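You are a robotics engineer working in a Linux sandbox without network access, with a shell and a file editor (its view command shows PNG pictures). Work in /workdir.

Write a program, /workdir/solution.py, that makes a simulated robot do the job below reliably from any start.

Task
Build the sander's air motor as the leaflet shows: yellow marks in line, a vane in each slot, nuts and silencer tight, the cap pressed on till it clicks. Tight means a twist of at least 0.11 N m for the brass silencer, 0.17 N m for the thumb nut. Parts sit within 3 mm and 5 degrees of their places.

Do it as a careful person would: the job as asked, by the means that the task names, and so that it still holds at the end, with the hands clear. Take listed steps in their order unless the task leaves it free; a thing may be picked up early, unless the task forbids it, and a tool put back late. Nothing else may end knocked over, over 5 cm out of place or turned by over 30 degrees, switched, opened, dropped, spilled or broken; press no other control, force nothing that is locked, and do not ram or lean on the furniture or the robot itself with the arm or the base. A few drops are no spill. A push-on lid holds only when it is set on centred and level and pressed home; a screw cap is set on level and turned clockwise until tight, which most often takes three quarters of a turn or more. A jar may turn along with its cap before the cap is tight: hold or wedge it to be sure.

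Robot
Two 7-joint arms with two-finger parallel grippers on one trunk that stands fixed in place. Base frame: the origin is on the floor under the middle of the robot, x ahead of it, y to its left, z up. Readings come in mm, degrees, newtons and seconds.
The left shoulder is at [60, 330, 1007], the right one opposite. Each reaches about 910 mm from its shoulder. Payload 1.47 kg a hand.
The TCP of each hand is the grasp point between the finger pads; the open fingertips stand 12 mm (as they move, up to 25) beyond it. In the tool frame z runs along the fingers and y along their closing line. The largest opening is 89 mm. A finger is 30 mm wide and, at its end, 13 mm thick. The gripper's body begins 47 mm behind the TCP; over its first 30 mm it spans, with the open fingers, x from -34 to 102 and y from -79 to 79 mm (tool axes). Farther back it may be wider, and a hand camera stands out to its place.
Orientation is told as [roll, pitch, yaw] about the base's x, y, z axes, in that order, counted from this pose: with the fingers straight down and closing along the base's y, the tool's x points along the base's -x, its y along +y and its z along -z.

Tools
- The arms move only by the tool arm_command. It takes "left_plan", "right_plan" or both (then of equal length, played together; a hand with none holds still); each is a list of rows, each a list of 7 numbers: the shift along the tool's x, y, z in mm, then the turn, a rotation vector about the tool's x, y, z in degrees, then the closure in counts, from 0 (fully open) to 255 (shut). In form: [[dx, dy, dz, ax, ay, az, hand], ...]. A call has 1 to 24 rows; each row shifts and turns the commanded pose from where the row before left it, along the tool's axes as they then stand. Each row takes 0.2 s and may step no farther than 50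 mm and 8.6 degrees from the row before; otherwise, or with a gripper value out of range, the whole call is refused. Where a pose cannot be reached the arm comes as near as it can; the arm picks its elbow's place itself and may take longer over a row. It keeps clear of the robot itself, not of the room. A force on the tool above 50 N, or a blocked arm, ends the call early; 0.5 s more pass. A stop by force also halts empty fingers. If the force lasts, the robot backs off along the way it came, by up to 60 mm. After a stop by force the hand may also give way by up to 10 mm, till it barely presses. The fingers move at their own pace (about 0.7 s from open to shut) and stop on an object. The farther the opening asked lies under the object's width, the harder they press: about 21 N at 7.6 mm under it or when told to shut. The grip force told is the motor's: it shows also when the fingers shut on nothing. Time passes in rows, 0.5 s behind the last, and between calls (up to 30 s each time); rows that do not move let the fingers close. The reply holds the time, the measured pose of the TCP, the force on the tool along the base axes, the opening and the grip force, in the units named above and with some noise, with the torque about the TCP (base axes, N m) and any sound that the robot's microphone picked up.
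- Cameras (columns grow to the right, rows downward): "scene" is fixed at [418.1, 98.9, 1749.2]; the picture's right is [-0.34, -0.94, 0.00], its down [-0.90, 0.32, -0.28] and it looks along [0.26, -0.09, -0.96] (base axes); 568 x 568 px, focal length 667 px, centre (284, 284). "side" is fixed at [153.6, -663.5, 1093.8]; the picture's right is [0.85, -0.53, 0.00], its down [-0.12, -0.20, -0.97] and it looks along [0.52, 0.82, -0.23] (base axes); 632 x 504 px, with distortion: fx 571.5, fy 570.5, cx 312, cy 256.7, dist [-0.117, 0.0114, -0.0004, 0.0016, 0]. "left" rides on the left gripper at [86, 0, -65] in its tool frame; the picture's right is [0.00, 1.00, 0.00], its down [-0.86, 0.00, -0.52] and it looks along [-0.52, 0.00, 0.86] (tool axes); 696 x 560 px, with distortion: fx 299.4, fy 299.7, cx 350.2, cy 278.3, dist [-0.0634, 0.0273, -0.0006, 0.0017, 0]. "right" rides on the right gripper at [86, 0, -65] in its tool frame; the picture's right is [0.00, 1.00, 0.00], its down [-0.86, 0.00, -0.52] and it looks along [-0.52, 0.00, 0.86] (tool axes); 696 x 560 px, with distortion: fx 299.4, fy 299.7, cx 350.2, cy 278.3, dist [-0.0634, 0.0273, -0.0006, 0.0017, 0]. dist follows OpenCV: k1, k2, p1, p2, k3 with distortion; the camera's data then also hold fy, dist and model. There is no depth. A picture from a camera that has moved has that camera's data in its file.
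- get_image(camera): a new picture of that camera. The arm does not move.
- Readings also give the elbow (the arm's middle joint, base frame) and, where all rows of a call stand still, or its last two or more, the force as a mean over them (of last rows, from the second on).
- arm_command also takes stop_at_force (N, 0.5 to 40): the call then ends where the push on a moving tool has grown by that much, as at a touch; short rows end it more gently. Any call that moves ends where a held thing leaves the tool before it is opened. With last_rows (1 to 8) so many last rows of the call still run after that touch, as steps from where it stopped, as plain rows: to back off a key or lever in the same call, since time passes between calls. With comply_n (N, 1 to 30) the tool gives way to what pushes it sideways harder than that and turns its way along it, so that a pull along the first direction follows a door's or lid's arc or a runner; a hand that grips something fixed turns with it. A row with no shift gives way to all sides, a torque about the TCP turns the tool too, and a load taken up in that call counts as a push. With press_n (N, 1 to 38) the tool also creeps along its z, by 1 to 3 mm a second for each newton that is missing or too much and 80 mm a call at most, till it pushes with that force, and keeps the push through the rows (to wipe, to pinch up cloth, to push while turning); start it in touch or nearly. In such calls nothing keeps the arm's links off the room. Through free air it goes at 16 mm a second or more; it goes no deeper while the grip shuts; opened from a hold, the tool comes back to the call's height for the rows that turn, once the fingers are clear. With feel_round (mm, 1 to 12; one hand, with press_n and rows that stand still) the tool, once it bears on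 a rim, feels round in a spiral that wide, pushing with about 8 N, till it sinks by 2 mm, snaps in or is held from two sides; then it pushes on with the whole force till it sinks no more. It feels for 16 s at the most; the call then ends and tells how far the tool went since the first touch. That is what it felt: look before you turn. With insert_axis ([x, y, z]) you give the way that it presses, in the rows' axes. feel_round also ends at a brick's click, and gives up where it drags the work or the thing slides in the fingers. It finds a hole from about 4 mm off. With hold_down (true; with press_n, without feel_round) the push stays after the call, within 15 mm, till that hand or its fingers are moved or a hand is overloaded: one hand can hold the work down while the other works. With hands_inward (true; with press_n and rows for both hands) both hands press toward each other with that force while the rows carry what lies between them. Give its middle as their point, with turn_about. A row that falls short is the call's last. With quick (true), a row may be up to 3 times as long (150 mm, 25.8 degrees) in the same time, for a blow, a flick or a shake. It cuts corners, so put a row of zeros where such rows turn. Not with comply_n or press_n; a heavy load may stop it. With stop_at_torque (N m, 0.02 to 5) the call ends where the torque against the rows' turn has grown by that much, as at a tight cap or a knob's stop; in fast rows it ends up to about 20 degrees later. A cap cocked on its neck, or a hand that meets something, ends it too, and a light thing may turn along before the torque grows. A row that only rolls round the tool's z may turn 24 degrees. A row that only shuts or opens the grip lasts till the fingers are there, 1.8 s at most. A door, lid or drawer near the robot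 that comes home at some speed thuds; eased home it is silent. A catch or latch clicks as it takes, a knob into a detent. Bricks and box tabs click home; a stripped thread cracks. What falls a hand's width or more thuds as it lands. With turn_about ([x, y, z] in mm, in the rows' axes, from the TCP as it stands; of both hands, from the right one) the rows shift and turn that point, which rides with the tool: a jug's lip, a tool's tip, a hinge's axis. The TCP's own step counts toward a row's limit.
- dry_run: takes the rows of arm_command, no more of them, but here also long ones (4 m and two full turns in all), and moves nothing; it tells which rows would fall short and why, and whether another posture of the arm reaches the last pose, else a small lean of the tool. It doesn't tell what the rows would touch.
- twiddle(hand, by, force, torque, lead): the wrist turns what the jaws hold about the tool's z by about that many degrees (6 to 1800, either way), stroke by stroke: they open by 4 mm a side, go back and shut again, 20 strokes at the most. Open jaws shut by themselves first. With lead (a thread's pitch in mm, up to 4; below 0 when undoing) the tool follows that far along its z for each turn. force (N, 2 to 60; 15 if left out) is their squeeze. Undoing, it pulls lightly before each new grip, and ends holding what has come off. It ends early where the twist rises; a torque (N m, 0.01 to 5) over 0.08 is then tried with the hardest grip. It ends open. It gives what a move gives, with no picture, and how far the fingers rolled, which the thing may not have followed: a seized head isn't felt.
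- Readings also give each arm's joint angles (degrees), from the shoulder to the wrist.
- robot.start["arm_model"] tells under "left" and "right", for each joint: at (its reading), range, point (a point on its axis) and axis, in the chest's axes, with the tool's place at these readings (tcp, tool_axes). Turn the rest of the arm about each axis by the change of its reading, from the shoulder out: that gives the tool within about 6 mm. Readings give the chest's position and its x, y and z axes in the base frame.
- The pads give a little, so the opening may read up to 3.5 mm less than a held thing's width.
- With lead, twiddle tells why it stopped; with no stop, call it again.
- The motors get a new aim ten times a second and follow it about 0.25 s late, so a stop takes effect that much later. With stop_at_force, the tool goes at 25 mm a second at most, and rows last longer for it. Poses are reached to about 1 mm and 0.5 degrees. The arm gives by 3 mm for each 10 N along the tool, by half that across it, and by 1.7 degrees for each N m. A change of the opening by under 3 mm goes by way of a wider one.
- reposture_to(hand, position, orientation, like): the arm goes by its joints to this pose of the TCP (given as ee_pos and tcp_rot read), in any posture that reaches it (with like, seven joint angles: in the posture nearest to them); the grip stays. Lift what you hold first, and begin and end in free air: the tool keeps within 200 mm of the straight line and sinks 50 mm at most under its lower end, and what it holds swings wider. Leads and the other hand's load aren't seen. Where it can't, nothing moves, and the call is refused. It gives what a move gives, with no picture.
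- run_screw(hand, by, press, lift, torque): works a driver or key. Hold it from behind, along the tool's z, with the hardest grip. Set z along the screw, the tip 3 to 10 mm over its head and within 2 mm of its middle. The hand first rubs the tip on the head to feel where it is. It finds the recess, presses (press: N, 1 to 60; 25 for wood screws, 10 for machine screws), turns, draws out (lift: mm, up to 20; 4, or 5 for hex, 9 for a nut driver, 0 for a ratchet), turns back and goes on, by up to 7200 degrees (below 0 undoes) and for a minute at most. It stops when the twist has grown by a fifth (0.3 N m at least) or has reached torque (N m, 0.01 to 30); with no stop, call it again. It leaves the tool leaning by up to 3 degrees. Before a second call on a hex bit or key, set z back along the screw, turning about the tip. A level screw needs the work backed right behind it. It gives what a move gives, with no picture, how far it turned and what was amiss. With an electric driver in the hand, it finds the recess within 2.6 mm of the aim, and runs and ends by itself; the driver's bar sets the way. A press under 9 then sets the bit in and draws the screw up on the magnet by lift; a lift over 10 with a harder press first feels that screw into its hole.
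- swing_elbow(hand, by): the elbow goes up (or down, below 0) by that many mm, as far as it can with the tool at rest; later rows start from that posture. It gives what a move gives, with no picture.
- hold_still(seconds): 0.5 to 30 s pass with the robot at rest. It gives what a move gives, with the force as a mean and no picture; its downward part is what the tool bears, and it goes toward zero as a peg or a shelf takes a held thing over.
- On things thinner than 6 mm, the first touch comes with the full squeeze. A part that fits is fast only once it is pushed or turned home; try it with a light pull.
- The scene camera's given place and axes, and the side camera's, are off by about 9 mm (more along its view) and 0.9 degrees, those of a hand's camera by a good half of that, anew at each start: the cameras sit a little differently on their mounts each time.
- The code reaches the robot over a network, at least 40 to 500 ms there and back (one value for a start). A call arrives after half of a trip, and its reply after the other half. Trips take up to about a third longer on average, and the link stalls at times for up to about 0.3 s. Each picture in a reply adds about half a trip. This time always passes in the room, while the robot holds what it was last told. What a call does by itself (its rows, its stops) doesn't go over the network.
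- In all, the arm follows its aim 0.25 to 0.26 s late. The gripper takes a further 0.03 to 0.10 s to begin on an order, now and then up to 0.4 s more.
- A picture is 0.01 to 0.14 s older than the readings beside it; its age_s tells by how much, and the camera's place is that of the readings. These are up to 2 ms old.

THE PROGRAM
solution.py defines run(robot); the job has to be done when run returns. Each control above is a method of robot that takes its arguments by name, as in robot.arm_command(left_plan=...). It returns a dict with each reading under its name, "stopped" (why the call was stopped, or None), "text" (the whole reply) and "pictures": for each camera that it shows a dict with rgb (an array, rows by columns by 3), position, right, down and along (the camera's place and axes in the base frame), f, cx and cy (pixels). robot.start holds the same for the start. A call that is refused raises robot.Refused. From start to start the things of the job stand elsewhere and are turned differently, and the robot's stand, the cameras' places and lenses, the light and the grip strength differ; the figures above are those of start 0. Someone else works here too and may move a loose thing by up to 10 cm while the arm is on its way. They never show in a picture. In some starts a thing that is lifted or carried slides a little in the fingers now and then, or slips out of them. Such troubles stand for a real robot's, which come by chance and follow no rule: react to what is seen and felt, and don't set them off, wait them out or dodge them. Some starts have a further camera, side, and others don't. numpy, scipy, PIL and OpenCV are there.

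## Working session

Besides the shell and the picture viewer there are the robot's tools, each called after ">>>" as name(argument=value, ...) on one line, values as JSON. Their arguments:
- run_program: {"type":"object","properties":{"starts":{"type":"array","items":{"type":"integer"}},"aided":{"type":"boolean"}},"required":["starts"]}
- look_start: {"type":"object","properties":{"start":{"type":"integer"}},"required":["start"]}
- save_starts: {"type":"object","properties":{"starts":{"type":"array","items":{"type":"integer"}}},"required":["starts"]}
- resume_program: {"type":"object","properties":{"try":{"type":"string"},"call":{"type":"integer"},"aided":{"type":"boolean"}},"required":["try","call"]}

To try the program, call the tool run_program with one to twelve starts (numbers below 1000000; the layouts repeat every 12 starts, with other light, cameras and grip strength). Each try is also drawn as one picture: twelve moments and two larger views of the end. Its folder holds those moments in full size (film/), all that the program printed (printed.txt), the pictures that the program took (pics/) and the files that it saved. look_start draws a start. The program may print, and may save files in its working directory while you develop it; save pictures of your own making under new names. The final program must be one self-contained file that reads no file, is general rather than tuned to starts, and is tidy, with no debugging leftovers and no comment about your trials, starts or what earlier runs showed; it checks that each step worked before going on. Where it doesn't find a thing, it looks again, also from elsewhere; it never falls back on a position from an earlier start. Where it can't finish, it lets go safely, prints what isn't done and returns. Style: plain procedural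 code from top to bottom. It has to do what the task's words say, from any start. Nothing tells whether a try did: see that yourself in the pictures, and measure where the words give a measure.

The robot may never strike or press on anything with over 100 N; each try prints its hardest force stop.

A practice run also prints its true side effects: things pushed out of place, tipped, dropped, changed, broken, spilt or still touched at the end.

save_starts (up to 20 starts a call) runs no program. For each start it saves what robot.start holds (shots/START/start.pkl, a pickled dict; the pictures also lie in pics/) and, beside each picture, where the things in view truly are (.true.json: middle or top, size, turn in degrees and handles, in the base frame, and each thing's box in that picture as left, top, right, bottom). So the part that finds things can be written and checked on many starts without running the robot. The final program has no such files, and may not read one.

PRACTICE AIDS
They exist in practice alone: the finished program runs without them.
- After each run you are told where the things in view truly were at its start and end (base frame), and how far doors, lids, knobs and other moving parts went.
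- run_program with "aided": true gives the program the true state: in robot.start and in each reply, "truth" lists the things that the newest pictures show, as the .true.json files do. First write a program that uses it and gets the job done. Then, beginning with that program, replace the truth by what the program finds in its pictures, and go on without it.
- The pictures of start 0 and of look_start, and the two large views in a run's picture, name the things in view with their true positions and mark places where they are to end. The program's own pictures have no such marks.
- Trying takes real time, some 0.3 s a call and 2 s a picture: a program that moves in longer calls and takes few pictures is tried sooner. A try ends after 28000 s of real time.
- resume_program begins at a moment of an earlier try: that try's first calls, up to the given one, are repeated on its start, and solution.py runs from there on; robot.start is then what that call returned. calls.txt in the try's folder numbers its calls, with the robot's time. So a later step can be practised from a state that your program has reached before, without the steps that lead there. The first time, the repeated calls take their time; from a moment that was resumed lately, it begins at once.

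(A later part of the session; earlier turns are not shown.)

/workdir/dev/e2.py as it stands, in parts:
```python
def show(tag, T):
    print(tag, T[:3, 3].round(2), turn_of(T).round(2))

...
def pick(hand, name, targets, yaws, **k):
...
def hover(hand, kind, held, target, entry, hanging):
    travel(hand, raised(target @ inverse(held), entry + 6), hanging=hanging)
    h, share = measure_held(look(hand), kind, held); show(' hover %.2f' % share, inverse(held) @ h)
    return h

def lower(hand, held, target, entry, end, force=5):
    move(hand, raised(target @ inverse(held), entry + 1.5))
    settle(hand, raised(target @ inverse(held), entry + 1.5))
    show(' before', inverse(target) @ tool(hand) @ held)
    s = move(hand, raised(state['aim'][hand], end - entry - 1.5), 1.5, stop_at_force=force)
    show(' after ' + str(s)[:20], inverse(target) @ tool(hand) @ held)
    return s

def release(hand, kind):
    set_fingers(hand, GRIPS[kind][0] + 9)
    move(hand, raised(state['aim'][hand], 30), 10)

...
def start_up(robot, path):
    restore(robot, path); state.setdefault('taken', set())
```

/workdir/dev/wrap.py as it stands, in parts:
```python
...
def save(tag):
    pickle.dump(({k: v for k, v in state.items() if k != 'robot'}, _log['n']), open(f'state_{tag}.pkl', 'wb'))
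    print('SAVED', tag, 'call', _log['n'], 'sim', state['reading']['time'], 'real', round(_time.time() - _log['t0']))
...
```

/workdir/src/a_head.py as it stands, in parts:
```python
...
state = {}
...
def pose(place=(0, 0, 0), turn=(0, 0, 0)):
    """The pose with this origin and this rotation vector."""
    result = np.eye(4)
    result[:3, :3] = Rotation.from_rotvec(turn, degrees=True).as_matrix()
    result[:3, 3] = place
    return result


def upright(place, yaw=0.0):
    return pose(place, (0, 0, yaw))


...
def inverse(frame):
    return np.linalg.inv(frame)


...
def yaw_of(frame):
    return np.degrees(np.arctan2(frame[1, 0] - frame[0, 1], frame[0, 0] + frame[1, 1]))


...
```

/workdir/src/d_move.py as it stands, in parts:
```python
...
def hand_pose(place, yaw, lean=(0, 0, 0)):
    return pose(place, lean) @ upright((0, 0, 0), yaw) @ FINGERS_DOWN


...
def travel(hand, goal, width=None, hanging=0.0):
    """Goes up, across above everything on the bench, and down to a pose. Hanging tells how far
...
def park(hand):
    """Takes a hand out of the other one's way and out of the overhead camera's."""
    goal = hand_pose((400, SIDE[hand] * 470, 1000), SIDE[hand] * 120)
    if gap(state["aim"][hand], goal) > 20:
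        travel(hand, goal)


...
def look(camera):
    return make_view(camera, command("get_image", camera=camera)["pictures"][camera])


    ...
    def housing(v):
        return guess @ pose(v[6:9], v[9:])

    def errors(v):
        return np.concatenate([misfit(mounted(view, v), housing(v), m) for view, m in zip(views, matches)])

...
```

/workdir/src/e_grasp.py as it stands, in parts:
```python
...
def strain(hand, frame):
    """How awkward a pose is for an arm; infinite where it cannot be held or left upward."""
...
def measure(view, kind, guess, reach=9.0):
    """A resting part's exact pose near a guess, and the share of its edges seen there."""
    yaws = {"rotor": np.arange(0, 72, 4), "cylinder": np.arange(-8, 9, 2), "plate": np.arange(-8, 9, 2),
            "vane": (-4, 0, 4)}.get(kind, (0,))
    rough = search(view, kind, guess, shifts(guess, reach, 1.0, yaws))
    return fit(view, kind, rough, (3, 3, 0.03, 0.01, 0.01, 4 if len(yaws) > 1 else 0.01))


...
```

```bash
cd /workdir; cat src/d_move.py
```

```text
# ---------------------------------------------------------------- the arms

ARM_LENGTH = 640.0  # from shoulder to wrist, a little short of stretched


def command(name, **arguments):
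    reply = getattr(state["robot"], name)(**arguments)
    if "time" in reply:
        state["reading"] = reply
    return reply


def tool(hand):
    """The measured pose of a hand."""
    result = pose(state["reading"][hand + "_ee_pos"])
    result[:3, :3] = Rotation.from_euler("xyz", state["reading"][hand + "_tcp_rot"], degrees=True).as_matrix()
    return result @ FINGERS_DOWN


def opening(hand):
    return state["reading"][hand + "_grip_width"]


def force(hand):
    return np.array(state["reading"][hand + "_contact_force"], float)


def wrist_offset(hand, frame):
    """From the last joint to the shoulder, in the tool's axes."""
    return (state["shoulder"][hand] - frame[:3, 3]) @ frame[:3, :3] + (0, 0, 247)


def stretch(hand, frame):
    """The distance from shoulder to wrist that a pose needs."""
    x, y, z = wrist_offset(hand, frame)
    return np.hypot(np.hypot(x, y) - 76, z)


def roll(hand, frame):
    """About how far the last joint stands from its lower end at a pose, from 0 to 360."""
    x, y, _ = wrist_offset(hand, frame)
    return SIDE[hand] * np.degrees(np.arctan2(y, x)) % 360


def bearing_of(hand, frame):
    x, y = frame[:2, 3] - state["shoulder"][hand][:2]
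    return np.degrees(np.arctan2(y, x))


def within_reach(hand, frame):
    """The pose, drawn toward the shoulder as far as the arm needs."""
    frame = frame.copy()
    way = state["shoulder"][hand][:2] - frame[:2, 3]
    for _ in range(100):
        if stretch(hand, frame) <= ARM_LENGTH + 4:
            break
        frame[:2, 3] += 2 * way / np.linalg.norm(way)
    return frame


def hand_pose(place, yaw, lean=(0, 0, 0)):
    return pose(place, lean) @ upright((0, 0, 0), yaw) @ FINGERS_DOWN


def yaw_and_lean(frame):
    level = frame @ FINGERS_DOWN
    yaw = yaw_of(level)
    return yaw, turn_of(level @ upright((0, 0, 0), -yaw))


def line(hand, start, goal, step, turns=0):
    """Poses from start to goal, no farther apart than a row may be."""
    (yaw, lean), (end_yaw, end_lean) = yaw_and_lean(start), yaw_and_lean(goal)
    swing = wrap(end_yaw - yaw) + 360 * turns
    angle = np.hypot(swing, np.linalg.norm(end_lean - lean))
    count = int(np.ceil(max(np.linalg.norm(goal[:3, 3] - start[:3, 3]) / step, angle / 7.8, 1e-6)))
    return [within_reach(hand, hand_pose(start[:3, 3] + s * (goal[:3, 3] - start[:3, 3]), yaw + s * swing,
                                         lean + s * (end_lean - lean))) for s in np.arange(1, count + 1) / count]


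def resume_aim(hand):
    """Takes up the commanded pose anew, from the measured one and the arm's give."""
    frame = tool(hand)
    push = force(hand) @ frame[:3, :3]
    state["aim"][hand] = frame @ pose(-push * (0.15, 0.15, 0.3) * (np.linalg.norm(push) > 2.5))


def follow(hand, poses, **options):
    """Plays poses as rows. Tells why that was stopped, or None."""
    for first in range(0, len(poses), 24):
        rows = []
        for frame in poses[first:first + 24]:
            step = inverse(state["aim"][hand]) @ frame
            rows.append([*map(float, step[:3, 3]), *map(float, turn_of(step)), state["closure"][hand]])
            state["aim"][hand] = frame
        stopped = command("arm_command", **{hand + "_plan": rows}, **options)["stopped"]
        if stopped or "press_n" in options:
            resume_aim(hand)
            return stopped
    if np.linalg.norm(force(hand)) < 2.5:
        miss = inverse(state["aim"][hand]) @ tool(hand)
        share = 1.0 if np.linalg.norm(miss[:3, 3]) > 4 or np.linalg.norm(turn_of(miss)) > 2 else 0.25
        state["aim"][hand] = state["aim"][hand] @ pose(share * miss[:3, 3], share * turn_of(miss))
    return None


def move(hand, goal, step=20.0, **options):
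    """A straight move that turns the hand the short way."""
    return follow(hand, line(hand, state["aim"][hand], goal, step), **options)


def settle(hand, goal, tolerance=0.35, tries=6):
    """Nudges the hand until it truly stands at a pose: the joints stick by a millimetre."""
    for _ in range(tries):
        miss = tool(hand)[:3, 3] - goal[:3, 3]
        twist = turn_of(tool(hand) @ inverse(goal))
        if np.linalg.norm(miss[:2]) < tolerance and abs(miss[2]) < 0.9 and np.linalg.norm(twist) < 0.45:
            break
        aim = state["aim"][hand].copy()
        aim[:3, 3] -= 0.7 * miss
        aim[:3, :3] = pose(turn=-0.7 * twist)[:3, :3] @ aim[:3, :3]
        if move(hand, aim):
            break


def set_fingers(hand, width):
    """Opens or shuts the fingers to a width, and waits for them."""
    state["closure"][hand] = int(np.clip(round((88.9 - width) / 0.35), 0, 255))
    follow(hand, [state["aim"][hand]])


def hand_points(width):
    """Points on the fingers, the gripper's body and its camera, in the tool's frame."""
    tip, half = fingertip(width), width / 2
    levels = [(tip, 15, half, half + 13), (tip - 15, 15, half, half + 15), (tip - 32, 15, half, half + 19),
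              (tip - 50, 17, half, half + 30), (-47, 34, 0, half + 36), (-77, 34, 0, 79)]
    points = [(x, sign * y, z) for z, wide, inner, outer in levels for x in np.linspace(-wide, wide, 5)
              for y in np.linspace(inner, outer, 3) for sign in (1, -1)]
    points += [(x, y, z) for x in (50, 70, 86, 104) for y in (-22, 0, 22) for z in (-47, -80)]
    return np.array(points)


def travel(hand, goal, width=None, hanging=0.0):
    """Goes up, across above everything on the bench, and down to a pose. Hanging tells how far
    a held part reaches under the hand."""
    if width is not None:
        state["closure"][hand] = int(np.clip(round((88.9 - width) / 0.35), 0, 255))
    goal = within_reach(hand, goal)
    for _ in range(3):
        start = state["aim"][hand]
        swing = (SIDE[hand] * (roll(hand, goal) - 180 - state["reading"][hand + "_joint angles"][6])
                 + wrap(bearing_of(hand, goal) - bearing_of(hand, start)))
        turns = round((swing - wrap(yaw_and_lean(goal)[0] - yaw_and_lean(start)[0])) / 360)
        ends = []
        for frame in (start, goal):
            lowest = carry(frame, hand_points(20))[:, 2].min() - hanging
            ends.append(within_reach(hand, raised(frame, max(0, state["bench"] + 122 - lowest))))
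        poses = line(hand, start, ends[0], 22) + line(hand, *ends, 40, turns) + line(hand, ends[1], goal, 22)
        stopped = follow(hand, poses)
        miss = inverse(goal) @ tool(hand)
        if np.linalg.norm(miss[:3, 3]) < 5 and np.linalg.norm(turn_of(miss)) < 2.5 or stopped:
            return stopped
        resume_aim(hand)
    return "the arm fell short"


def park(hand):
    """Takes a hand out of the other one's way and out of the overhead camera's."""
    goal = hand_pose((400, SIDE[hand] * 470, 1000), SIDE[hand] * 120)
    if gap(state["aim"][hand], goal) > 20:
        travel(hand, goal)


# ---------------------------------------------------------------- the cameras

def make_view(camera, picture):
    view = dict(picture, eye=camera_pose(picture), image=picture["rgb"] * state["gains"][camera])
    if camera in HANDS:
        view["tool"] = view["eye"] @ inverse(state["told mount"][camera])
        view["opening"] = opening(camera)
    view["eye"] = view["eye"] @ state["mount error"][camera]
    return view


def look(camera):
    return make_view(camera, command("get_image", camera=camera)["pictures"][camera])


def begin(robot):
    start = robot.start
    state.update(robot=robot, reading=start, bench=BENCH_Z, gains={}, housing={}, things={}, taken=set(),
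                 closure={hand: 0 for hand in HANDS})
    state["mount error"] = {camera: np.eye(4) for camera in start["pictures"]}
    state["aim"] = {hand: tool(hand) for hand in HANDS}
    state["told mount"] = {hand: inverse(tool(hand)) @ camera_pose(start["pictures"][hand]) for hand in HANDS}
    state["shoulder"] = {hand: np.add(start["chest position"], start["arm_model"][hand]["point"][0]) for hand in HANDS}
    for camera, picture in start["pictures"].items():
        view = dict(picture, eye=camera_pose(picture), image=picture["rgb"].astype(np.float32))
        state["gains"][camera] = white_balance(view)


def calibrate(hand, guess):
    """Looks at the fixed housing from all sides, to find it and to find how this hand's camera sits."""
    park(OTHER[hand])
    middle = carry(guess, (0, -26, 0))
    ahead = bearing_of(hand, pose(middle))
    views, matches = [], []
    for turned, tilt in ((300, 8), (230, 22), (160, 8), (90, 20), (25, 12)):
        lean = tilt * np.array([np.sin(np.radians(ahead)), -np.cos(np.radians(ahead)), 0])
        goal = hand_pose(middle + (0, 0, 105), ahead + SIDE[hand] * turned, lean)
        goal[:3, 3] -= 25 * goal[:3, 0] + 30 * goal[:3, 2] * (1, 1, 0)
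        travel(hand, goal, 89)
        view = look(hand)
        rough = search(view, "housing", guess, shifts(guess, 36, 2.0, (-2, 0, 2)))
        guesses = np.vstack([shifts(raised(rough, z), 12, 1.5) for z in range(-18, 19, 3)])
        found, share = fit(view, "housing", search(view, "housing", rough, guesses), (5, 5, 5, 1, 1, 3), reaches=(7, 5, 3, 2))
        print("cal", hand, found[:3, 3].round(1), round(share, 2))
        if share > 0.5:
            views.append(view)
            matches.append(match_edges(view, "housing", found, 2))
    if len(views) < 3:
        raise Trouble("the housing could not be measured")

    def mounted(view, v):
        return dict(view, eye=view["eye"] @ pose(v[:3], v[3:6]))

    def housing(v):
        return guess @ pose(v[6:9], v[9:])

    def errors(v):
        return np.concatenate([misfit(mounted(view, v), housing(v), m) for view, m in zip(views, matches)])

    values = np.zeros(12)
    for scale in (30, 5, 1, 0.5, 0.4, 0.4):
        if scale < 0.5:
            matches = [match_edges(mounted(view, values), "housing", housing(values), 2) for view in views]
        values = robust_step(errors, values, (10, 10, 10, 1, 1, 1, 30, 30, 10, 0.02, 0.02, 5), scale)
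    print("calibrated", hand, values.round(2), housing(values)[:3, 3].round(2), np.median(abs(errors(values))).round(3))
    if np.median(abs(errors(values))) > 0.6:
        raise Trouble(f"the {hand} hand's camera could not be calibrated")
    state["mount error"][hand] = state["mount error"][hand] @ pose(values[:3], values[3:6])
    state["housing"][hand] = upright(housing(values)[:3, 3], yaw_of(housing(values)))
```

```bash
cd /workdir; cat src/e_grasp.py; cat dev/wrap.py dev/build.sh dev/e2.py dev/e3.py dev/off.py
```

```text
# ---------------------------------------------------------------- choosing a grasp

# For each part: its width between the pads, the height on it that the pads reach down to,
# and the lowest that a fingertip's corner may come.
GRIPS = {
    "bearing": (32.0, 4.0, 2.0), "rotor": (40.0, 33.0, 27.0), "cylinder": (58.7, 12.0, 6.0),
    "vane": (3.6, 23.0, 18.0), "plate": (58.7, 2.5, 1.8), "nut": (24.4, 7.5, 3.0),
    "cap": (44.8, 4.0, 2.5), "silencer": (22.5, 10.5, 9.5),
}

# The room that things take: centre, half sizes of a core, rounding round it, and height.
BULK = {
    "bearing": [((0, 0), (0, 0), 16, 10)], "nut": [((0, 0), (0, 0), 12.5, 18)], "cap": [((0, 0), (0, 0), 22.5, 14)],
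    "rotor": [((0, 0), (0, 0), 20, 53.5), ((0, 0), (0, 0), 6, 68)],
    "silencer": [((0, 0), (0, 0), 12, 18), ((0, 0), (0, 0), 9, 42)],
    "vane": [((0, 0), (6, 2), 0, 31)],
    "cylinder": [((0, 0), (0, 0), 29.5, 32), ((0, 0), (0, 22), 20, 32), ((0, 0), (0, 45), 10, 32)],
    "plate": [((0, 0), (0, 0), 29.5, 10), ((0, 0), (0, 22), 20, 10), ((0, 0), (0, 45), 10, 10), ((0, 0), (0, 0), 19.5, 15)],
    "vane block": [((0, 0), (24, 100), 0, 20)], "rotor block": [((0, 0), (32, 60), 0, 32)],
    "housing": [((0, -26), (34, 86), 0, 0), ((0, -26), (49.5, 107.5), 0, -27)]
               + [((0, y), (0, 0), 3, STUD_TOP) for y in STUD_Y]
               + [((x, y - 26), (0, 0), 4.5, -23) for x in (-41, 41) for y in (-99, 99)],
}


def kind_of(name):
    return name.rstrip(" 12345")


def clearance(frames, width, without=()):
    """For each of some hand poses, its least distance from the things on the bench."""
    frames = np.array(frames).reshape(-1, 4, 4)
    points = hand_points(width) @ frames[:, :3, :3].transpose(0, 2, 1) + frames[:, None, :3, 3]
    least = np.full(len(frames), 30.0)
    for name, frame in state["things"].items():
        if name in without or np.linalg.norm(frames[:, :2, 3] - frame[:2, 3], axis=1).min() > 250:
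            continue
        local = carry(inverse(frame), points)
        for centre, half, rounding, height in BULK[kind_of(name)]:
            beside = np.linalg.norm(np.maximum(abs(local[..., :2] - centre) - half, 0), axis=-1) - rounding
            least = np.minimum(least, np.maximum(beside, local[..., 2] - height).min(1))
    return np.minimum(least, (points[..., 2] - state["bench"]).min(1) + 10)


def grip_pose(kind, yaw, tilt, offset=0.0):
    """The hand's pose in a part's frame. The hand leans about the closing line only, so that the
    pads lie flat on the part; the part then sits nearer to the fingertips' lower corner."""
    width, reach_down, lowest = GRIPS[kind]
    aside = np.clip(0.45 * tilt, -8, 8) + offset
    drop = 15 * abs(np.sin(np.radians(tilt))) - aside * np.sin(np.radians(tilt))
    tip = upright((0, 0, max(reach_down, lowest + drop)), yaw) @ FINGERS_DOWN @ pose(turn=(0, tilt, 0))
    return tip @ pose((aside, 0, -fingertip(width)))


def strain(hand, frame):
    """How awkward a pose is for an arm; infinite where it cannot be held or left upward."""
    length = max(stretch(hand, frame), stretch(hand, raised(frame, 20)))
    margin = 180 - abs(roll(hand, frame) - 180)
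    if length > ARM_LENGTH or margin < 10:
        return np.inf
    return 0.5 * max(0, length - 622) + 0.3 * max(0, 30 - margin)


def best_grasp(hand, name, targets, yaws, tilts=range(-40, 45, 5), offsets=(0,)):
    """The easiest way to take a part and to put it at one of the targets, as
    (cost, grip, target); the cost is infinite where there is none."""
    kind, part = kind_of(name), state["things"][name]
    width = GRIPS[kind][0]
    options = []
    for yaw in yaws:
        for tilt in tilts:
            for offset in offsets:
                grip = grip_pose(kind, yaw, tilt, offset)
                cost = strain(hand, part @ grip) + 0.6 * abs(tilt)
                if np.isfinite(cost):
                    options.append((cost, grip))
    if options:
        room = clearance([part @ grip for _, grip in options], width + 14, [name])
        options = [(cost + 2 * max(0, 8 - free), grip) for (cost, grip), free in zip(options, room) if free > 1]
    best = (np.inf, None, None)
    for cost, grip in sorted(options, key=lambda option: option[0]):
        if cost >= best[0]:
            break
        totals = np.array([cost + strain(hand, target @ grip) for target in targets])
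        usable = np.flatnonzero(totals < best[0])
        if len(usable):
            room = clearance([targets[k] @ grip for k in usable], width + 8, [name])
            totals = np.where(room > 0.5, totals[usable] + 2 * np.maximum(0, 5 - room), np.inf)
            if totals.min() < best[0]:
                best = (totals.min(), grip, targets[usable[totals.argmin()]])
    return best


# ---------------------------------------------------------------- knowing where things are

LOOSE = {"bearing": 2, "rotor block": 1, "cylinder": 1, "vane block": 1, "plate": 1, "nut": 2, "cap": 1}
GOOD_SCORE = {"bearing": 0.5, "cap": 0.6, "nut": 0.5, "cylinder": 0.45, "plate": 0.68, "housing": 0.65,
              "vane block": 0.72, "rotor block": 0.72}


def note(name, frame):
    """Records where a thing is, and with a block where the parts in it are."""
    state["things"][name] = frame
    if name == "rotor block":
        contents = {"rotor": pose((0, 26, 10)), "silencer": pose((0, -34, 25))}
    elif name == "vane block":
        contents = {f"vane {k + 1}": pose((0, (2 - k) * VANE_PITCH, 8)) for k in range(5)}
    else:
        contents = {}
    for part, place in contents.items():
        if part not in state["taken"]:
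            state["things"][part] = frame @ place


def survey(view):
    """Finds the loose things in an overhead view."""
    for kind, count in LOOSE.items():
        found = [frame for score, frame in spot(view, kind, count=count) if score > GOOD_SCORE[kind]]
        for k, frame in enumerate(found):
            note(f"{kind} {k + 1}" if count > 1 else kind, frame)


def measure(view, kind, guess, reach=9.0):
    """A resting part's exact pose near a guess, and the share of its edges seen there."""
    yaws = {"rotor": np.arange(0, 72, 4), "cylinder": np.arange(-8, 9, 2), "plate": np.arange(-8, 9, 2),
            "vane": (-4, 0, 4)}.get(kind, (0,))
    rough = search(view, kind, guess, shifts(guess, reach, 1.0, yaws))
    return fit(view, kind, rough, (3, 3, 0.03, 0.01, 0.01, 4 if len(yaws) > 1 else 0.01))


def measure_held(view, kind, held):
    """A held part's pose in the hand near an expected one, and the share of its edges seen there."""
    pads = view["tool"] @ pose((0, 0, fingertip(view["opening"]) - 4))
    expected = view["tool"] @ held
    rest = inverse(pads) @ expected
    guesses = [pads @ pose((x, 0, z), (0, pitch, 0)) @ rest
               for pitch in (-8, 0, 8) for x in np.arange(-6, 7.0) for z in np.arange(-4, 9.0)]
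    rough = search(view, kind, expected, guesses)
    found, share = fit(view, kind, expected, (2, 0.5, 1.5, 0.7, 3, 2), pads, rough)
    return inverse(view["tool"]) @ found, share


# ---- dev wrapper
import pickle, os, time as _time
np.set_printoptions(precision=2, suppress=True, linewidth=200)
_command, _look, _log = command, look, dict(n=0, t0=_time.time())
def command(name, **a):
    r = _command(name, **a); _log['n'] += 1
    if 'time' in r:
        h = a.get('hand') or ('left' if 'left_plan' in a else 'right' if 'right_plan' in a else _log.get('h', 'left')); _log['h'] = h
        o = {k: v for k, v in a.items() if not k.endswith('plan')}
        extra = [k + ':' + str(v) for k, v in r.items() if not k.startswith(('left', 'right', 'chest')) and k not in ('text', 'time', 'pictures', 'truth', 'stopped')]
        with open('trace.txt', 'a') as f:
            print(_log['n'], r['time'], name[:7], h[0], len(a.get(h + '_plan', [])), o or '', r[h + '_ee_pos'], r[h + '_tcp_rot'], 'F', r[h + '_contact_force'], 'T', r[h + '_wrist_torque'], 'w', r[h + '_grip_width'], r[h + '_gripper_force'], 'J7', r[h + '_joint angles'][6], r['stopped'] or '', *extra, file=f)
    return r
def look(camera):
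    v = _look(camera)
    pickle.dump({k: x for k, x in v.items() if k != 'image'} | dict(gains=state['gains'][camera], truth=None), open(f"v{_log['n']:04d}.pkl", 'wb'))
    return v
def save(tag):
    pickle.dump(({k: v for k, v in state.items() if k != 'robot'}, _log['n']), open(f'state_{tag}.pkl', 'wb'))
    print('SAVED', tag, 'call', _log['n'], 'sim', state['reading']['time'], 'real', round(_time.time() - _log['t0']))
def restore(robot, path):
    s, n = pickle.load(open(path, 'rb')); state.update(s); state['robot'] = robot; _log['n'] = n
    if 'time' in robot.start: state['reading'] = robot.start
#!/bin/bash
cd /workdir && cat src/[a-y]_*.py dev/wrap.py $1 > solution.py && python3 -m py_compile solution.py
def show(tag, T):
    print(tag, T[:3, 3].round(2), turn_of(T).round(2))

def spun(frame, step=15):
    return [frame @ upright((0, 0, 0), a) for a in range(0, 360, step)]

def pick(hand, name, targets, yaws, **k):
    kind = kind_of(name); width = GRIPS[kind][0]
    park(OTHER[hand])
    cost, grip, target = best_grasp(hand, name, targets, yaws, **k)
    travel(hand, raised(state['things'][name] @ grip, 45), min(89, width + 30))
    part, share = measure(look(hand), kind, state['things'][name])
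    show(name + ' seen %.2f' % share, part)
    state['things'][name] = part
    cost, grip, target = best_grasp(hand, name, targets, yaws, **k)
    print('cost', cost, 'tilt', tilt_of(part @ grip @ FINGERS_DOWN), 'roll', roll(hand, part @ grip), roll(hand, target @ grip))
    if np.linalg.norm(turn_of(inverse(tool(hand)) @ part @ grip)) > 30:
        travel(hand, raised(part @ grip, 45))
    move(hand, raised(part @ grip, 45))
    state['closure'][hand] = int((88.9 - width - 14) / .35)
    move(hand, raised(part @ grip, 20))
    move(hand, part @ grip, 5, stop_at_force=6)
    settle(hand, part @ grip, 0.6)
    set_fingers(hand, 0)
    held = inverse(tool(hand)) @ part
    show('held0', held)
    h, share = measure_held(look(hand), kind, held); show(' at grasp %.2f' % share, inverse(held) @ h)
    move(hand, raised(state['aim'][hand], 28), 7)
    h, share = measure_held(look(hand), kind, held); show(' lifted %.2f' % share, inverse(held) @ h)
    state['taken'].add(name); del state['things'][name]
    return held, target

def hover(hand, kind, held, target, entry, hanging):
    travel(hand, raised(target @ inverse(held), entry + 6), hanging=hanging)
    h, share = measure_held(look(hand), kind, held); show(' hover %.2f' % share, inverse(held) @ h)
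    return h

def lower(hand, held, target, entry, end, force=5):
    move(hand, raised(target @ inverse(held), entry + 1.5))
    settle(hand, raised(target @ inverse(held), entry + 1.5))
    show(' before', inverse(target) @ tool(hand) @ held)
    s = move(hand, raised(state['aim'][hand], end - entry - 1.5), 1.5, stop_at_force=force)
    show(' after ' + str(s)[:20], inverse(target) @ tool(hand) @ held)
    return s

def release(hand, kind):
    set_fingers(hand, GRIPS[kind][0] + 9)
    move(hand, raised(state['aim'][hand], 30), 10)

def press(hand, place, yaw, newtons, depth=4):
    goal = hand_pose(place + [0, 0, 24.5], yaw)
    state['closure'][hand] = 255
    move(hand, raised(goal, 25))
    move(hand, raised(goal, 8))
    s = move(hand, raised(goal, -depth), 1.5, stop_at_force=4); print(' touch', tool(hand)[2, 3] - goal[2, 3], s)
    follow(hand, [state['aim'][hand]] * 10, press_n=newtons); print(' pressed', tool(hand)[2, 3] - goal[2, 3], force(hand))
    move(hand, raised(goal, 30), 10)

def start_up(robot, path):
    restore(robot, path); state.setdefault('taken', set())
def run(robot):
    start_up(robot, '/workdir/runs/006_start0/state_cal.pkl')
    for h in HANDS: state['housing'][h][2, 3] += 0.7
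    park('left')
    v = look('scene')
    H = state['housing']['left']
    state['mount error']['scene'] = inverse(v['eye']) @ pose(np.r_[(H[:2, 3] - spot(v, 'housing')[0][1][:2, 3]), 0]) @ v['eye']
    v['eye'] = v['eye'] @ state['mount error']['scene']
    state['things']['housing'] = H
    survey(v)
    for k, T in state['things'].items(): show(k, T)
    save('survey')
    seat = H @ pose((0, 0, -10))
    held, target = pick('left', 'bearing 1', spun(raised(seat, 7)), range(0, 360, 15))
    target = raised(target, -7)
    h = hover('left', 'bearing', held, target, 10, 5)
    lower('left', held, target, 10, 6.7)
    release('left', 'bearing')
    look('left')
    press('left', H[:3, 3], yaw_and_lean(tool('left'))[0], 15)
    p, share = measure(look('left'), 'bearing', seat); show('bearing %.2f' % share, inverse(seat) @ p)
    save('bearing')
    seat = H @ pose((0, 0, -21.8))
    held, target = pick('left', 'rotor', spun(seat), range(0, 360, 10))
    h = hover('left', 'rotor', held, target, 22, 35)
    save('rotorhover')
    lower('left', held, target, 22, -1)
    release('left', 'rotor')
    state['things']['rotor'] = target
    p, share = measure(look('left'), 'rotor', target); show('rotor %.2f' % share, inverse(target) @ p)
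    save('rotor')
    held, target = pick('left', 'cylinder', [H], (0, 180, -10, 10, 170, 190))
    h = hover('left', 'cylinder', held, target, 52, 15)
    save('cylhover')
    lower('left', held, target, 52, -1)
    release('left', 'cylinder')
    state['things']['cylinder'] = target
    p, share = measure(look('left'), 'cylinder', target); show('cyl %.2f' % share, inverse(target) @ p)
    save('cyl')
import glob,pickle,sys,time
exec(''.join(open(f).read() for f in sorted(glob.glob('/workdir/src/[a-y]_*.py'))))
np.set_printoptions(precision=2, suppress=True, linewidth=200)
def load(path): state.update(pickle.load(open(path,'rb'))[0])
def view(path):
    v=pickle.load(open(path,'rb')); v['image']=v['rgb']*v['gains']; return v
def crop(v,c,half,out=400,gamma=.7,kinds=()):
    u,w=pixels(v,np.array(c,float)); h=half*v['f']/np.linalg.norm(np.array(c)-v['eye'][:3,3]); s=out/(2*h)
    M=np.array([[-s,0,out/2+s*u],[0,-s,out/2+s*w]])
    im=cv2.warpAffine(v['rgb'],M,(out,out),flags=cv2.INTER_CUBIC)[...,::-1]; im=(255*(im/255.)**gamma).astype('u1').copy()
    for kind,T in kinds:
        m=match_edges(v,kind,T,1.5); P=pixels(v,carry(T,m[0]))
        for p,q,ok in zip(P,m[1],m[3]):
            cv2.circle(im,tuple((M@[*p,1]*16).astype(int)),16,(0,255,0) if ok and np.linalg.norm(p-q)<.8 else (255,0,255),-1,cv2.LINE_AA,4)
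    return im
def pads(v): return carry(v['tool'],(0,0,25))
def tile(ims,n,path='/workdir/view/a.png'):
    ims=list(ims)
    while len(ims)%n: ims.append(np.zeros_like(ims[0]))
    cv2.imwrite(path,np.vstack([np.hstack(ims[i:i+n]) for i in range(0,len(ims),n)]))
```

```bash
cd /workdir; ls runs/007_start0; cat runs/007_start0/calls.txt | head -100; cat runs/007_start0/printed.txt; tail -30 runs/007_start0/trace.txt | cut -c1-220
```

```text
calls.txt
film
film.png
pics
printed.txt
solution.py
state_bearing.pkl
state_rotor.pkl
state_rotorhover.pkl
state_survey.pkl
trace.txt
v0025.pkl
v0027.pkl
v0032.pkl
v0034.pkl
v0036.pkl
v0047.pkl
v0053.pkl
v0056.pkl
v0064.pkl
v0066.pkl
v0068.pkl
v0077.pkl
1 4.9 s arm_command
2 10.2 s arm_command
3 13.4 s arm_command
4 13.4 s get_image
5 17.1 s arm_command
6 17.1 s get_image
7 21.1 s arm_command
8 21.1 s get_image
9 24.7 s arm_command
10 24.7 s get_image
11 28.0 s arm_command
12 28.1 s get_image
13 33.4 s arm_command
14 38.3 s arm_command
15 38.4 s get_image
16 41.8 s arm_command
17 41.9 s get_image
18 45.6 s arm_command
19 45.7 s get_image
20 49.5 s arm_command
21 49.5 s get_image
22 53.0 s arm_command
23 53.0 s get_image
24 57.2 s arm_command
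25 57.3 s get_image
26 66.0 s arm_command
27 66.0 s get_image
28 68.2 s arm_command
29 69.2 s arm_command
30 70.8 s arm_command
31 71.9 s arm_command
32 72.0 s get_image
33 73.5 s arm_command
34 73.5 s get_image
35 77.0 s arm_command
36 77.1 s get_image
37 78.0 s arm_command
38 78.7 s arm_command
39 79.5 s arm_command
40 80.2 s arm_command
41 81.0 s arm_command
42 81.8 s arm_command
43 82.5 s arm_command
44 84.0 s arm_command
45 85.0 s arm_command
46 86.2 s arm_command
47 86.2 s get_image
48 87.5 s arm_command
49 88.3 s arm_command
50 90.8 s arm_command
51 93.4 s arm_command
52 94.7 s arm_command
53 94.8 s get_image
54 100.4 s arm_command
55 101.7 s arm_command
56 101.8 s get_image
57 103.5 s arm_command
58 105.0 s arm_command
59 106.3 s arm_command
60 107.1 s arm_command
61 107.9 s arm_command
62 108.7 s arm_command
63 110.0 s arm_command
64 110.1 s get_image
65 111.6 s arm_command
66 111.7 s get_image
67 115.6 s arm_command
68 115.7 s get_image
69 116.6 s arm_command
70 117.3 s arm_command
71 118.1 s arm_command
72 118.8 s arm_command
73 119.6 s arm_command
74 123.6 s arm_command
75 124.5 s arm_command
76 125.7 s arm_command
77 125.8 s get_image
housing [679.15  59.75 777.69] [0.   0.   0.06]
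bearing 1 [555.5 180.  740. ] [0. 0. 0.]
bearing 2 [567.5  264.75 740.  ] [0. 0. 0.]
rotor block [842.25 166.38 740.  ] [ 0.    0.   -2.38]
rotor [843.33 192.35 750.  ] [ 0.    0.   -2.38]
silencer [840.84 132.4  765.  ] [ 0.    0.   -2.38]
cylinder [680.75 270.75 740.  ] [  0.     0.   -33.75]
vane block [ 565.8 -128.4  740. ] [ 0.   0.  13.6]
vane 1 [547.79 -53.95 748.  ] [ 0.   0.  13.6]
vane 2 [556.79 -91.17 748.  ] [ 0.   0.  13.6]
vane 3 [ 565.8 -128.4  748. ] [ 0.   0.  13.6]
vane 4 [ 574.81 -165.63  748.  ] [ 0.   0.  13.6]
vane 5 [ 583.81 -202.85  748.  ] [ 0.   0.  13.6]
plate [ 677.75 -137.1   740.  ] [  0.    0.  -10.8]
nut 1 [823.5  -49.33 740.  ] [0. 0. 0.]
nut 2 [ 782.   -187.07  740.  ] [0. 0. 0.]
cap [ 727.25 -260.25  740.  ] [0. 0. 0.]
SAVED survey call 25 sim 57.2 real 71
bearing 1 seen 1.00 [554.74 183.7  740.  ] [-0.  0.  0.]
cost 6.5285714285714675 tilt 5.452800364784004e-05 roll 31.47402105187439 38.63721441486627
held0 [ 0.31  0.03 29.4 ] [  23.49 -178.42    0.47]
 at grasp 0.97 [ 0.47  0.34 -0.5 ] [-0.14  0.46 -0.02]
 lifted 0.97 [ 0.22  0.21 -0.23] [-0.13  0.48 -0.01]
 hover 1.00 [ 0.28  0.24 -0.3 ] [-0.16  0.49 -0.01]
 before [ 0.49  0.14 11.11] [-0.    0.   -0.06]
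 after None [-0.11  0.55  6.41] [-0.    0.   -0.16]
 touch 0.10740939696461282 stopped in row 9 (left hand): the force on the tool changed by as much as was asked; the commanded pose now lies on the row's line, as far along as the tool got
 pressed 0.10740939696461282 [-5.7  4.6 15.2]
bearing 1.00 [ 0.2   0.15 -0.  ] [-0. -0.  0.]
SAVED bearing call 53 sim 94.7 real 145
rotor seen 0.72 [846.44 189.89 750.  ] [-0.   -0.   49.91]
cost 20.02536148580358 tilt 25.000008098567676 roll 180.01169826785676 135.58973852669297
held0 [-21.34   0.32  53.93] [-142.6    82.18  -31.61]
 at grasp 0.74 [ 0.01 -0.34 -0.9 ] [ 0.37  0.47 -0.15]
 lifted 0.75 [ 0.53 -0.89 -0.57] [-0.11  0.03 -0.3 ]
 hover 0.87 [ 0.96 -1.16 -0.1 ] [-0.17 -0.3  -0.35]
SAVED rotorhover call 68 sim 115.6 real 178
 before [ 0.03 -0.04 23.7 ] [-0.05  0.29  0.12]
 after None [-0.2 -0.1  0.2] [-0.    0.21  0.07]
rotor 0.91 [ 0.07 -0.76 -0.  ] [ 0.    0.   -0.32]
SAVED rotor call 77 sim 125.7 real 201
Traceback (most recent call last):
  File "solution.py", line 969, in run
    held, target = pick('left', 'cylinder', [H], (0, 180, -10, 10, 170, 190))
                   ~~~~^^^^^^^^^^^^^^^^^^^^^^^^^^^^^^^^^^^^^^^^^^^^^^^^^^^^^^
  File "solution.py", line 888, in pick
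    travel(hand, raised(state['things'][name] @ grip, 45), min(89, width + 30))
                        ~~~~~~~~~~~~~~~~~~~~~~^~~~~~
ValueError: matmul: Input operand 1 does not have enough dimensions (has 0, gufunc core with signature (n?,k),(k,m?)->(n?,m?) requires 1)
41 81.0 arm_com l 1  [679.4, 59.5, 809.2] [-0.3, 0.0, 15.0] F [-0.6, 0.7, 0.2] T [0.0, -0.02, 0.0] w 31.8 21.3 J7 -126.3 
42 81.8 arm_com l 1  [679.4, 60.6, 808.4] [-0.3, 0.0, 15.0] F [0.1, -0.1, -1.0] T [-0.03, 0.01, 0.02] w 31.8 21.3 J7 -126.3 
43 82.5 arm_com l 1  [679.9, 60.1, 808.2] [-0.3, 0.0, 15.0] F [-0.3, -0.1, -0.4] T [0.03, 0.02, -0.01] w 31.8 20.9 J7 -126.4 
44 84.0 arm_com l 4 {'stop_at_force': 5} [679.3, 60.5, 803.5] [-0.3, 0.0, 14.9] F [-0.9, -1.6, -0.9] T [-0.02, 0.02, 0.02] w 31.8 21.2 J7 -126.3 
45 85.0 arm_com l 1  [679.6, 60.9, 803.7] [-0.3, 0.0, 15.4] F [-0.2, -0.2, -0.5] T [-0.03, -0.03, -0.03] w 40.7 0.1 J7 -125.9 
46 86.2 arm_com l 3  [679.2, 59.4, 833.3] [-0.4, 0.0, 15.4] F [0.0, -0.1, -0.2] T [0.0, -0.01, 0.0] w 40.7 0.0 J7 -126.4 
48 87.5 arm_com l 1  [679.3, 59.8, 827.3] [0.3, 0.1, 15.4] F [0.4, -0.2, 0.1] T [-0.02, -0.03, -0.01] w 0.1 13.5 J7 -126.4 
49 88.3 arm_com l 1  [679.4, 59.4, 810.7] [0.3, 0.1, 15.4] F [-0.3, 0.8, -0.2] T [0.02, -0.01, -0.03] w 0.1 13.7 J7 -126.0 
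50 90.8 arm_com l 9 {'stop_at_force': 4} [679.8, 59.6, 802.3] [0.1, 0.1, 15.4] F [0.1, -0.6, 0.4] T [-0.02, -0.04, -0.01] w 0.1 13.5 J7 -126.0 stopped in row 9 (left hand): the force on the tool changed by as much as was
51 93.4 arm_com l 10 {'press_n': 15} [679.9, 59.5, 802.3] [-0.1, -0.2, 15.4] F [-5.7, 4.6, 15.2] T [0.07, 0.22, -0.03] w 0.1 15.2 J7 -125.9 
52 94.7 arm_com l 4  [678.6, 61.5, 825.6] [0.2, 0.2, 15.4] F [-0.6, -0.4, 0.2] T [0.0, 0.02, -0.04] w 0.1 14.3 J7 -126.5 
54 100.4 arm_com l 24  [832.7, 186.8, 889.8] [-2.9, 23.4, 169.5] F [0.6, 0.3, 0.2] T [0.02, -0.05, -0.02] w 70.4 0.0 J7 7.0 
55 101.7 arm_com l 3  [840.5, 192.2, 853.5] [0.1, 25.1, 177.5] F [0.1, 0.4, 0.0] T [0.0, -0.01, 0.0] w 70.4 0.1 J7 14.2 
57 103.5 arm_com l 2  [842.8, 190.0, 852.8] [0.0, 25.0, 169.9] F [-0.8, -0.3, 1.1] T [0.02, 0.02, 0.02] w 70.4 0.1 J7 5.0 
58 105.0 arm_com l 2  [842.7, 189.4, 827.3] [0.0, 25.0, 170.0] F [-0.4, 0.4, 0.6] T [0.02, 0.04, 0.01] w 54.3 0.0 J7 5.2 
59 106.3 arm_com l 4 {'stop_at_force': 6} [842.9, 190.2, 808.3] [0.0, 25.0, 169.9] F [-0.1, 0.0, 0.3] T [0.02, 0.01, 0.0] w 54.3 0.1 J7 5.2 
60 107.1 arm_com l 1  [843.8, 189.7, 808.3] [0.0, 25.0, 169.9] F [0.3, 0.2, 0.2] T [0.0, 0.01, 0.01] w 54.3 0.1 J7 5.2 
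61 107.9 arm_com l 1  [844.2, 190.9, 808.6] [0.0, 25.1, 170.0] F [-0.6, 0.0, 0.0] T [-0.03, 0.0, 0.01] w 54.3 0.2 J7 5.1 
62 108.7 arm_com l 1  [843.0, 190.5, 807.8] [0.0, 25.0, 169.9] F [0.0, 0.1, -0.7] T [0.0, 0.0, -0.01] w 54.3 0.1 J7 5.2 
63 110.0 arm_com l 1  [843.1, 190.8, 807.9] [0.0, 25.0, 170.0] F [0.1, 0.1, -0.1] T [-0.01, 0.01, 0.03] w 39.5 20.9 J7 5.1 
65 111.6 arm_com l 4  [843.1, 190.8, 835.4] [0.0, 25.0, 169.9] F [0.1, -0.5, -2.7] T [-0.01, -0.01, 0.02] w 39.5 20.8 J7 4.9 
67 115.6 arm_com l 16  [677.0, 65.4, 843.0] [0.2, 25.1, 120.3] F [0.8, -0.3, -2.2] T [0.01, 0.02, -0.02] w 39.5 20.5 J7 -38.8 
69 116.6 arm_com l 1  [676.9, 64.7, 837.6] [0.2, 25.1, 120.3] F [0.2, 0.3, -2.7] T [0.01, 0.02, 0.01] w 39.5 20.5 J7 -38.7 
70 117.3 arm_com l 1  [677.5, 63.3, 837.5] [0.2, 25.0, 120.3] F [0.3, 0.0, -2.6] T [0.02, 0.01, 0.01] w 39.5 20.8 J7 -38.6 
71 118.1 arm_com l 1  [678.4, 61.6, 837.1] [-0.2, 24.7, 119.6] F [-0.4, -0.5, -2.1] T [0.02, -0.01, 0.02] w 39.5 20.9 J7 -38.6 
72 118.8 arm_com l 1  [677.3, 62.5, 837.4] [-0.1, 25.4, 120.2] F [0.7, 0.3, -3.4] T [0.03, 0.0, -0.04] w 39.5 21.3 J7 -38.6 
73 119.6 arm_com l 1  [678.0, 62.9, 837.5] [0.3, 24.9, 120.4] F [-0.1, 0.7, -2.5] T [0.01, -0.04, -0.01] w 39.5 20.5 J7 -38.5 
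74 123.6 arm_com l 17 {'stop_at_force': 5} [677.7, 62.8, 814.0] [0.2, 24.9, 120.3] F [0.7, 0.3, -2.1] T [0.07, -0.04, 0.01] w 39.5 20.7 J7 -38.6 
75 124.5 arm_com l 1  [677.3, 63.0, 814.1] [0.2, 25.0, 120.3] F [-0.2, -0.1, -0.6] T [-0.02, 0.01, -0.03] w 49.3 0.0 J7 -38.6 
76 125.7 arm_com l 3  [677.7, 62.7, 843.2] [0.2, 25.0, 120.3] F [0.2, -0.2, -0.3] T [-0.01, 0.0, 0.0] w 49.3 0.1 J7 -38.5 
```

View /workdir/start0/pics/000_scene.png

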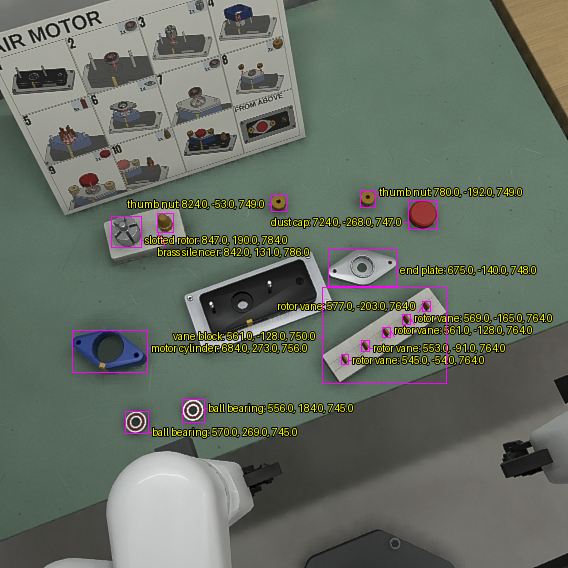

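```bash
cd /workdir; python3 - <<'E'
import re
p='src/d_move.py'; s=open(p).read()
s=s.replace('''    levels = [(tip, 15, half, half + 13), (tip - 15, 15, half, half + 15), (tip - 32, 15, half, half + 19),
              (tip - 50, 17, half, half + 30), (-47, 34, 0, half + 36), (-77, 34, 0, 79)]''','''    levels = [(tip - back, 15, half, half + 13 + back / 6) for back in (0, 4, 8, 12, 16, 24, 32)]
    levels += [(tip - 50, 17, half, half + 30), (-47, 34, 0, half + 36), (-77, 34, 0, 79)]''')
s=s.replace('''round(share, 2))
''','''round(share, 2))  # dbg
''').replace('''np.median(abs(errors(values))).round(3))
''','''np.median(abs(errors(values))).round(3))  # dbg
''')
s=s.replace('''upright(housing(values)[:3, 3], yaw_of(housing(values)))''','''upright(housing(values)[:3, 3] + (0, 0, 0.7), yaw_of(housing(values)))''')
open(p,'w').write(s)
p='src/e_grasp.py'; s=open(p).read()
s=s.replace('''        totals = np.array([cost + strain(hand, target @ grip) for target in targets])
''','''        totals = np.array([cost + strain(hand, target @ grip) + target[2, 3] - deepest for target in targets])
''').replace('''    best = (np.inf, None, None)
''','''    best = (np.inf, None, None)
    deepest = min(target[2, 3] for target in targets)
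''')
open(p,'w').write(s)
E
cat > dev/e4.py <<'E'
def run(robot):
    start_up(robot, '/workdir/runs/007_start0/state_rotor.pkl')
    H = state['housing']['left']
    held, target = pick('left', 'cylinder', [H], (90, 270, 80, 100, 260, 280))
    h = hover('left', 'cylinder', held, target, 52, 15)
    save('cylhover')
    lower('left', held, target, 52, -1)
    release('left', 'cylinder')
    state['things']['cylinder'] = target
    p, share = measure(look('left'), 'cylinder', target); show('cyl %.2f' % share, inverse(target) @ p)
    save('cyl')
    park('left')
    H = state['housing']['right']
    for yaw in (180, 120, -60):
        travel('right', hand_pose(H[:3, 3] + (-10, -6, 90), yaw, (8, -13, 0)), 20)
        p, share = measure(look('right'), 'rotor', H @ pose((0, 0, -21.8))); show('rotor %.2f' % share, inverse(H) @ p)
    save('cyl2')
E
cat dev/e2.py dev/e4.py > /tmp/e.py; dev/build.sh /tmp/e.py
```

```text
(no output)
```

>>> resume_program(try="007_start0", call=77)

```text
start 0: the program ran to its end; ended at 175 s after 30 calls; force stops 0; side effects: none; picture: runs/008_start0/film.png
truly, at the start (base frame, mm): ball bearing middle [556.0, 184.0, 745.0], turned -111.0 degrees; ball bearing middle [570.0, 269.0, 745.0], turned -127.0 degrees; slotted rotor middle [847.0, 190.0, 784.0], turned -95.0 degrees; motor cylinder middle [684.0, 273.0, 756.0], turned -123.0 degrees; rotor vane middle [545.0, -54.0, 764.0], turned 12.0 degrees; rotor vane middle [553.0, -91.0, 764.0], turned 12.0 degrees; rotor vane middle [561.0, -128.0, 764.0], turned 12.0 degrees; rotor vane middle [569.0, -165.0, 764.0], turned 12.0 degrees; rotor vane middle [577.0, -203.0, 764.0], turned 12.0 degrees; end plate middle [675.0, -140.0, 748.0], turned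 -101.0 degrees; thumb nut middle [824.0, -53.0, 749.0], turned -101.0 degrees; thumb nut middle [780.0, -192.0, 749.0], turned -123.0 degrees; dust cap middle [724.0, -268.0, 747.0], turned -59.0 degrees; brass silencer middle [842.0, 131.0, 786.0], turned -95.0 degrees; vane block middle [561.0, -128.0, 750.0], turned -78.0 degrees
truly, at the end (base frame, mm): ball bearing middle [680.0, 60.0, 773.0], turned -111.0 degrees; ball bearing middle [570.0, 269.0, 745.0], turned -127.0 degrees; slotted rotor middle [680.0, 60.0, 790.0], turned -144.0 degrees; motor cylinder middle [680.0, 60.0, 794.0], turned -90.0 degrees; rotor vane middle [545.0, -54.0, 764.0], turned 12.0 degrees; rotor vane middle [553.0, -91.0, 764.0], turned 12.0 degrees; rotor vane middle [561.0, -128.0, 764.0], turned 12.0 degrees; rotor vane middle [569.0, -165.0, 764.0], turned 12.0 degrees; rotor vane middle [577.0, -203.0, 764.0], turned 12.0 degrees; end plate middle [675.0, -140.0, 748.0], turned -101.0 degrees; thumb nut middle [824.0, -53.0, 749.0], turned -101.0 degrees; thumb nut middle [780.0, -192.0, 749.0], turned -123.0 degrees; dust cap middle [724.0, -268.0, 747.0], turned -59.0 degrees; brass silencer middle [842.0, 130.0, 786.0], turned -94.0 degrees; rotor block middle [844.0, 164.0, 756.0], turned -94.0 degrees; vane block middle [561.0, -128.0, 750.0], turned -78.0 degrees
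cylinder seen 0.64 [683.43 272.88 740.  ] [ -0.    0.  -33.1]
cost 0.0 tilt 0.0002665237377109312 roll 62.13598334728908 113.63721441486626
held0 [-0.53  0.07 33.3 ] [ 127.5  -127.06   -0.  ]
 at grasp 0.76 [ 0.   -0.07 -0.41] [-0.38 -0.24 -0.15]
 lifted 0.74 [-0.   -0.07 -0.46] [-0.23 -0.18 -0.11]
 hover 0.69 [-0.03 -0.36 -0.24] [-0.46 -0.17 -0.12]
SAVED cylhover call 93 sim 143.3 real 144
 before [-0.32 -0.02 53.4 ] [-0.   -0.   -0.26]
 after None [ 0.37 -0.63  0.3 ] [-0.   -0.    0.14]
cyl 0.82 [0.05 0.1  0.  ] [-0.    0.   -0.04]
SAVED cyl call 99 sim 154.9 real 167
rotor 0.82 [ -0.32  -0.77 -21.8 ] [ 0.    0.   -0.29]
rotor 0.67 [ -0.56  -1.11 -21.8 ] [-0.   -0.   -0.38]
rotor 0.66 [ -0.42  -0.05 -21.8 ] [-0.   -0.    0.01]
SAVED cyl2 call 107 sim 175.0 real 197
```

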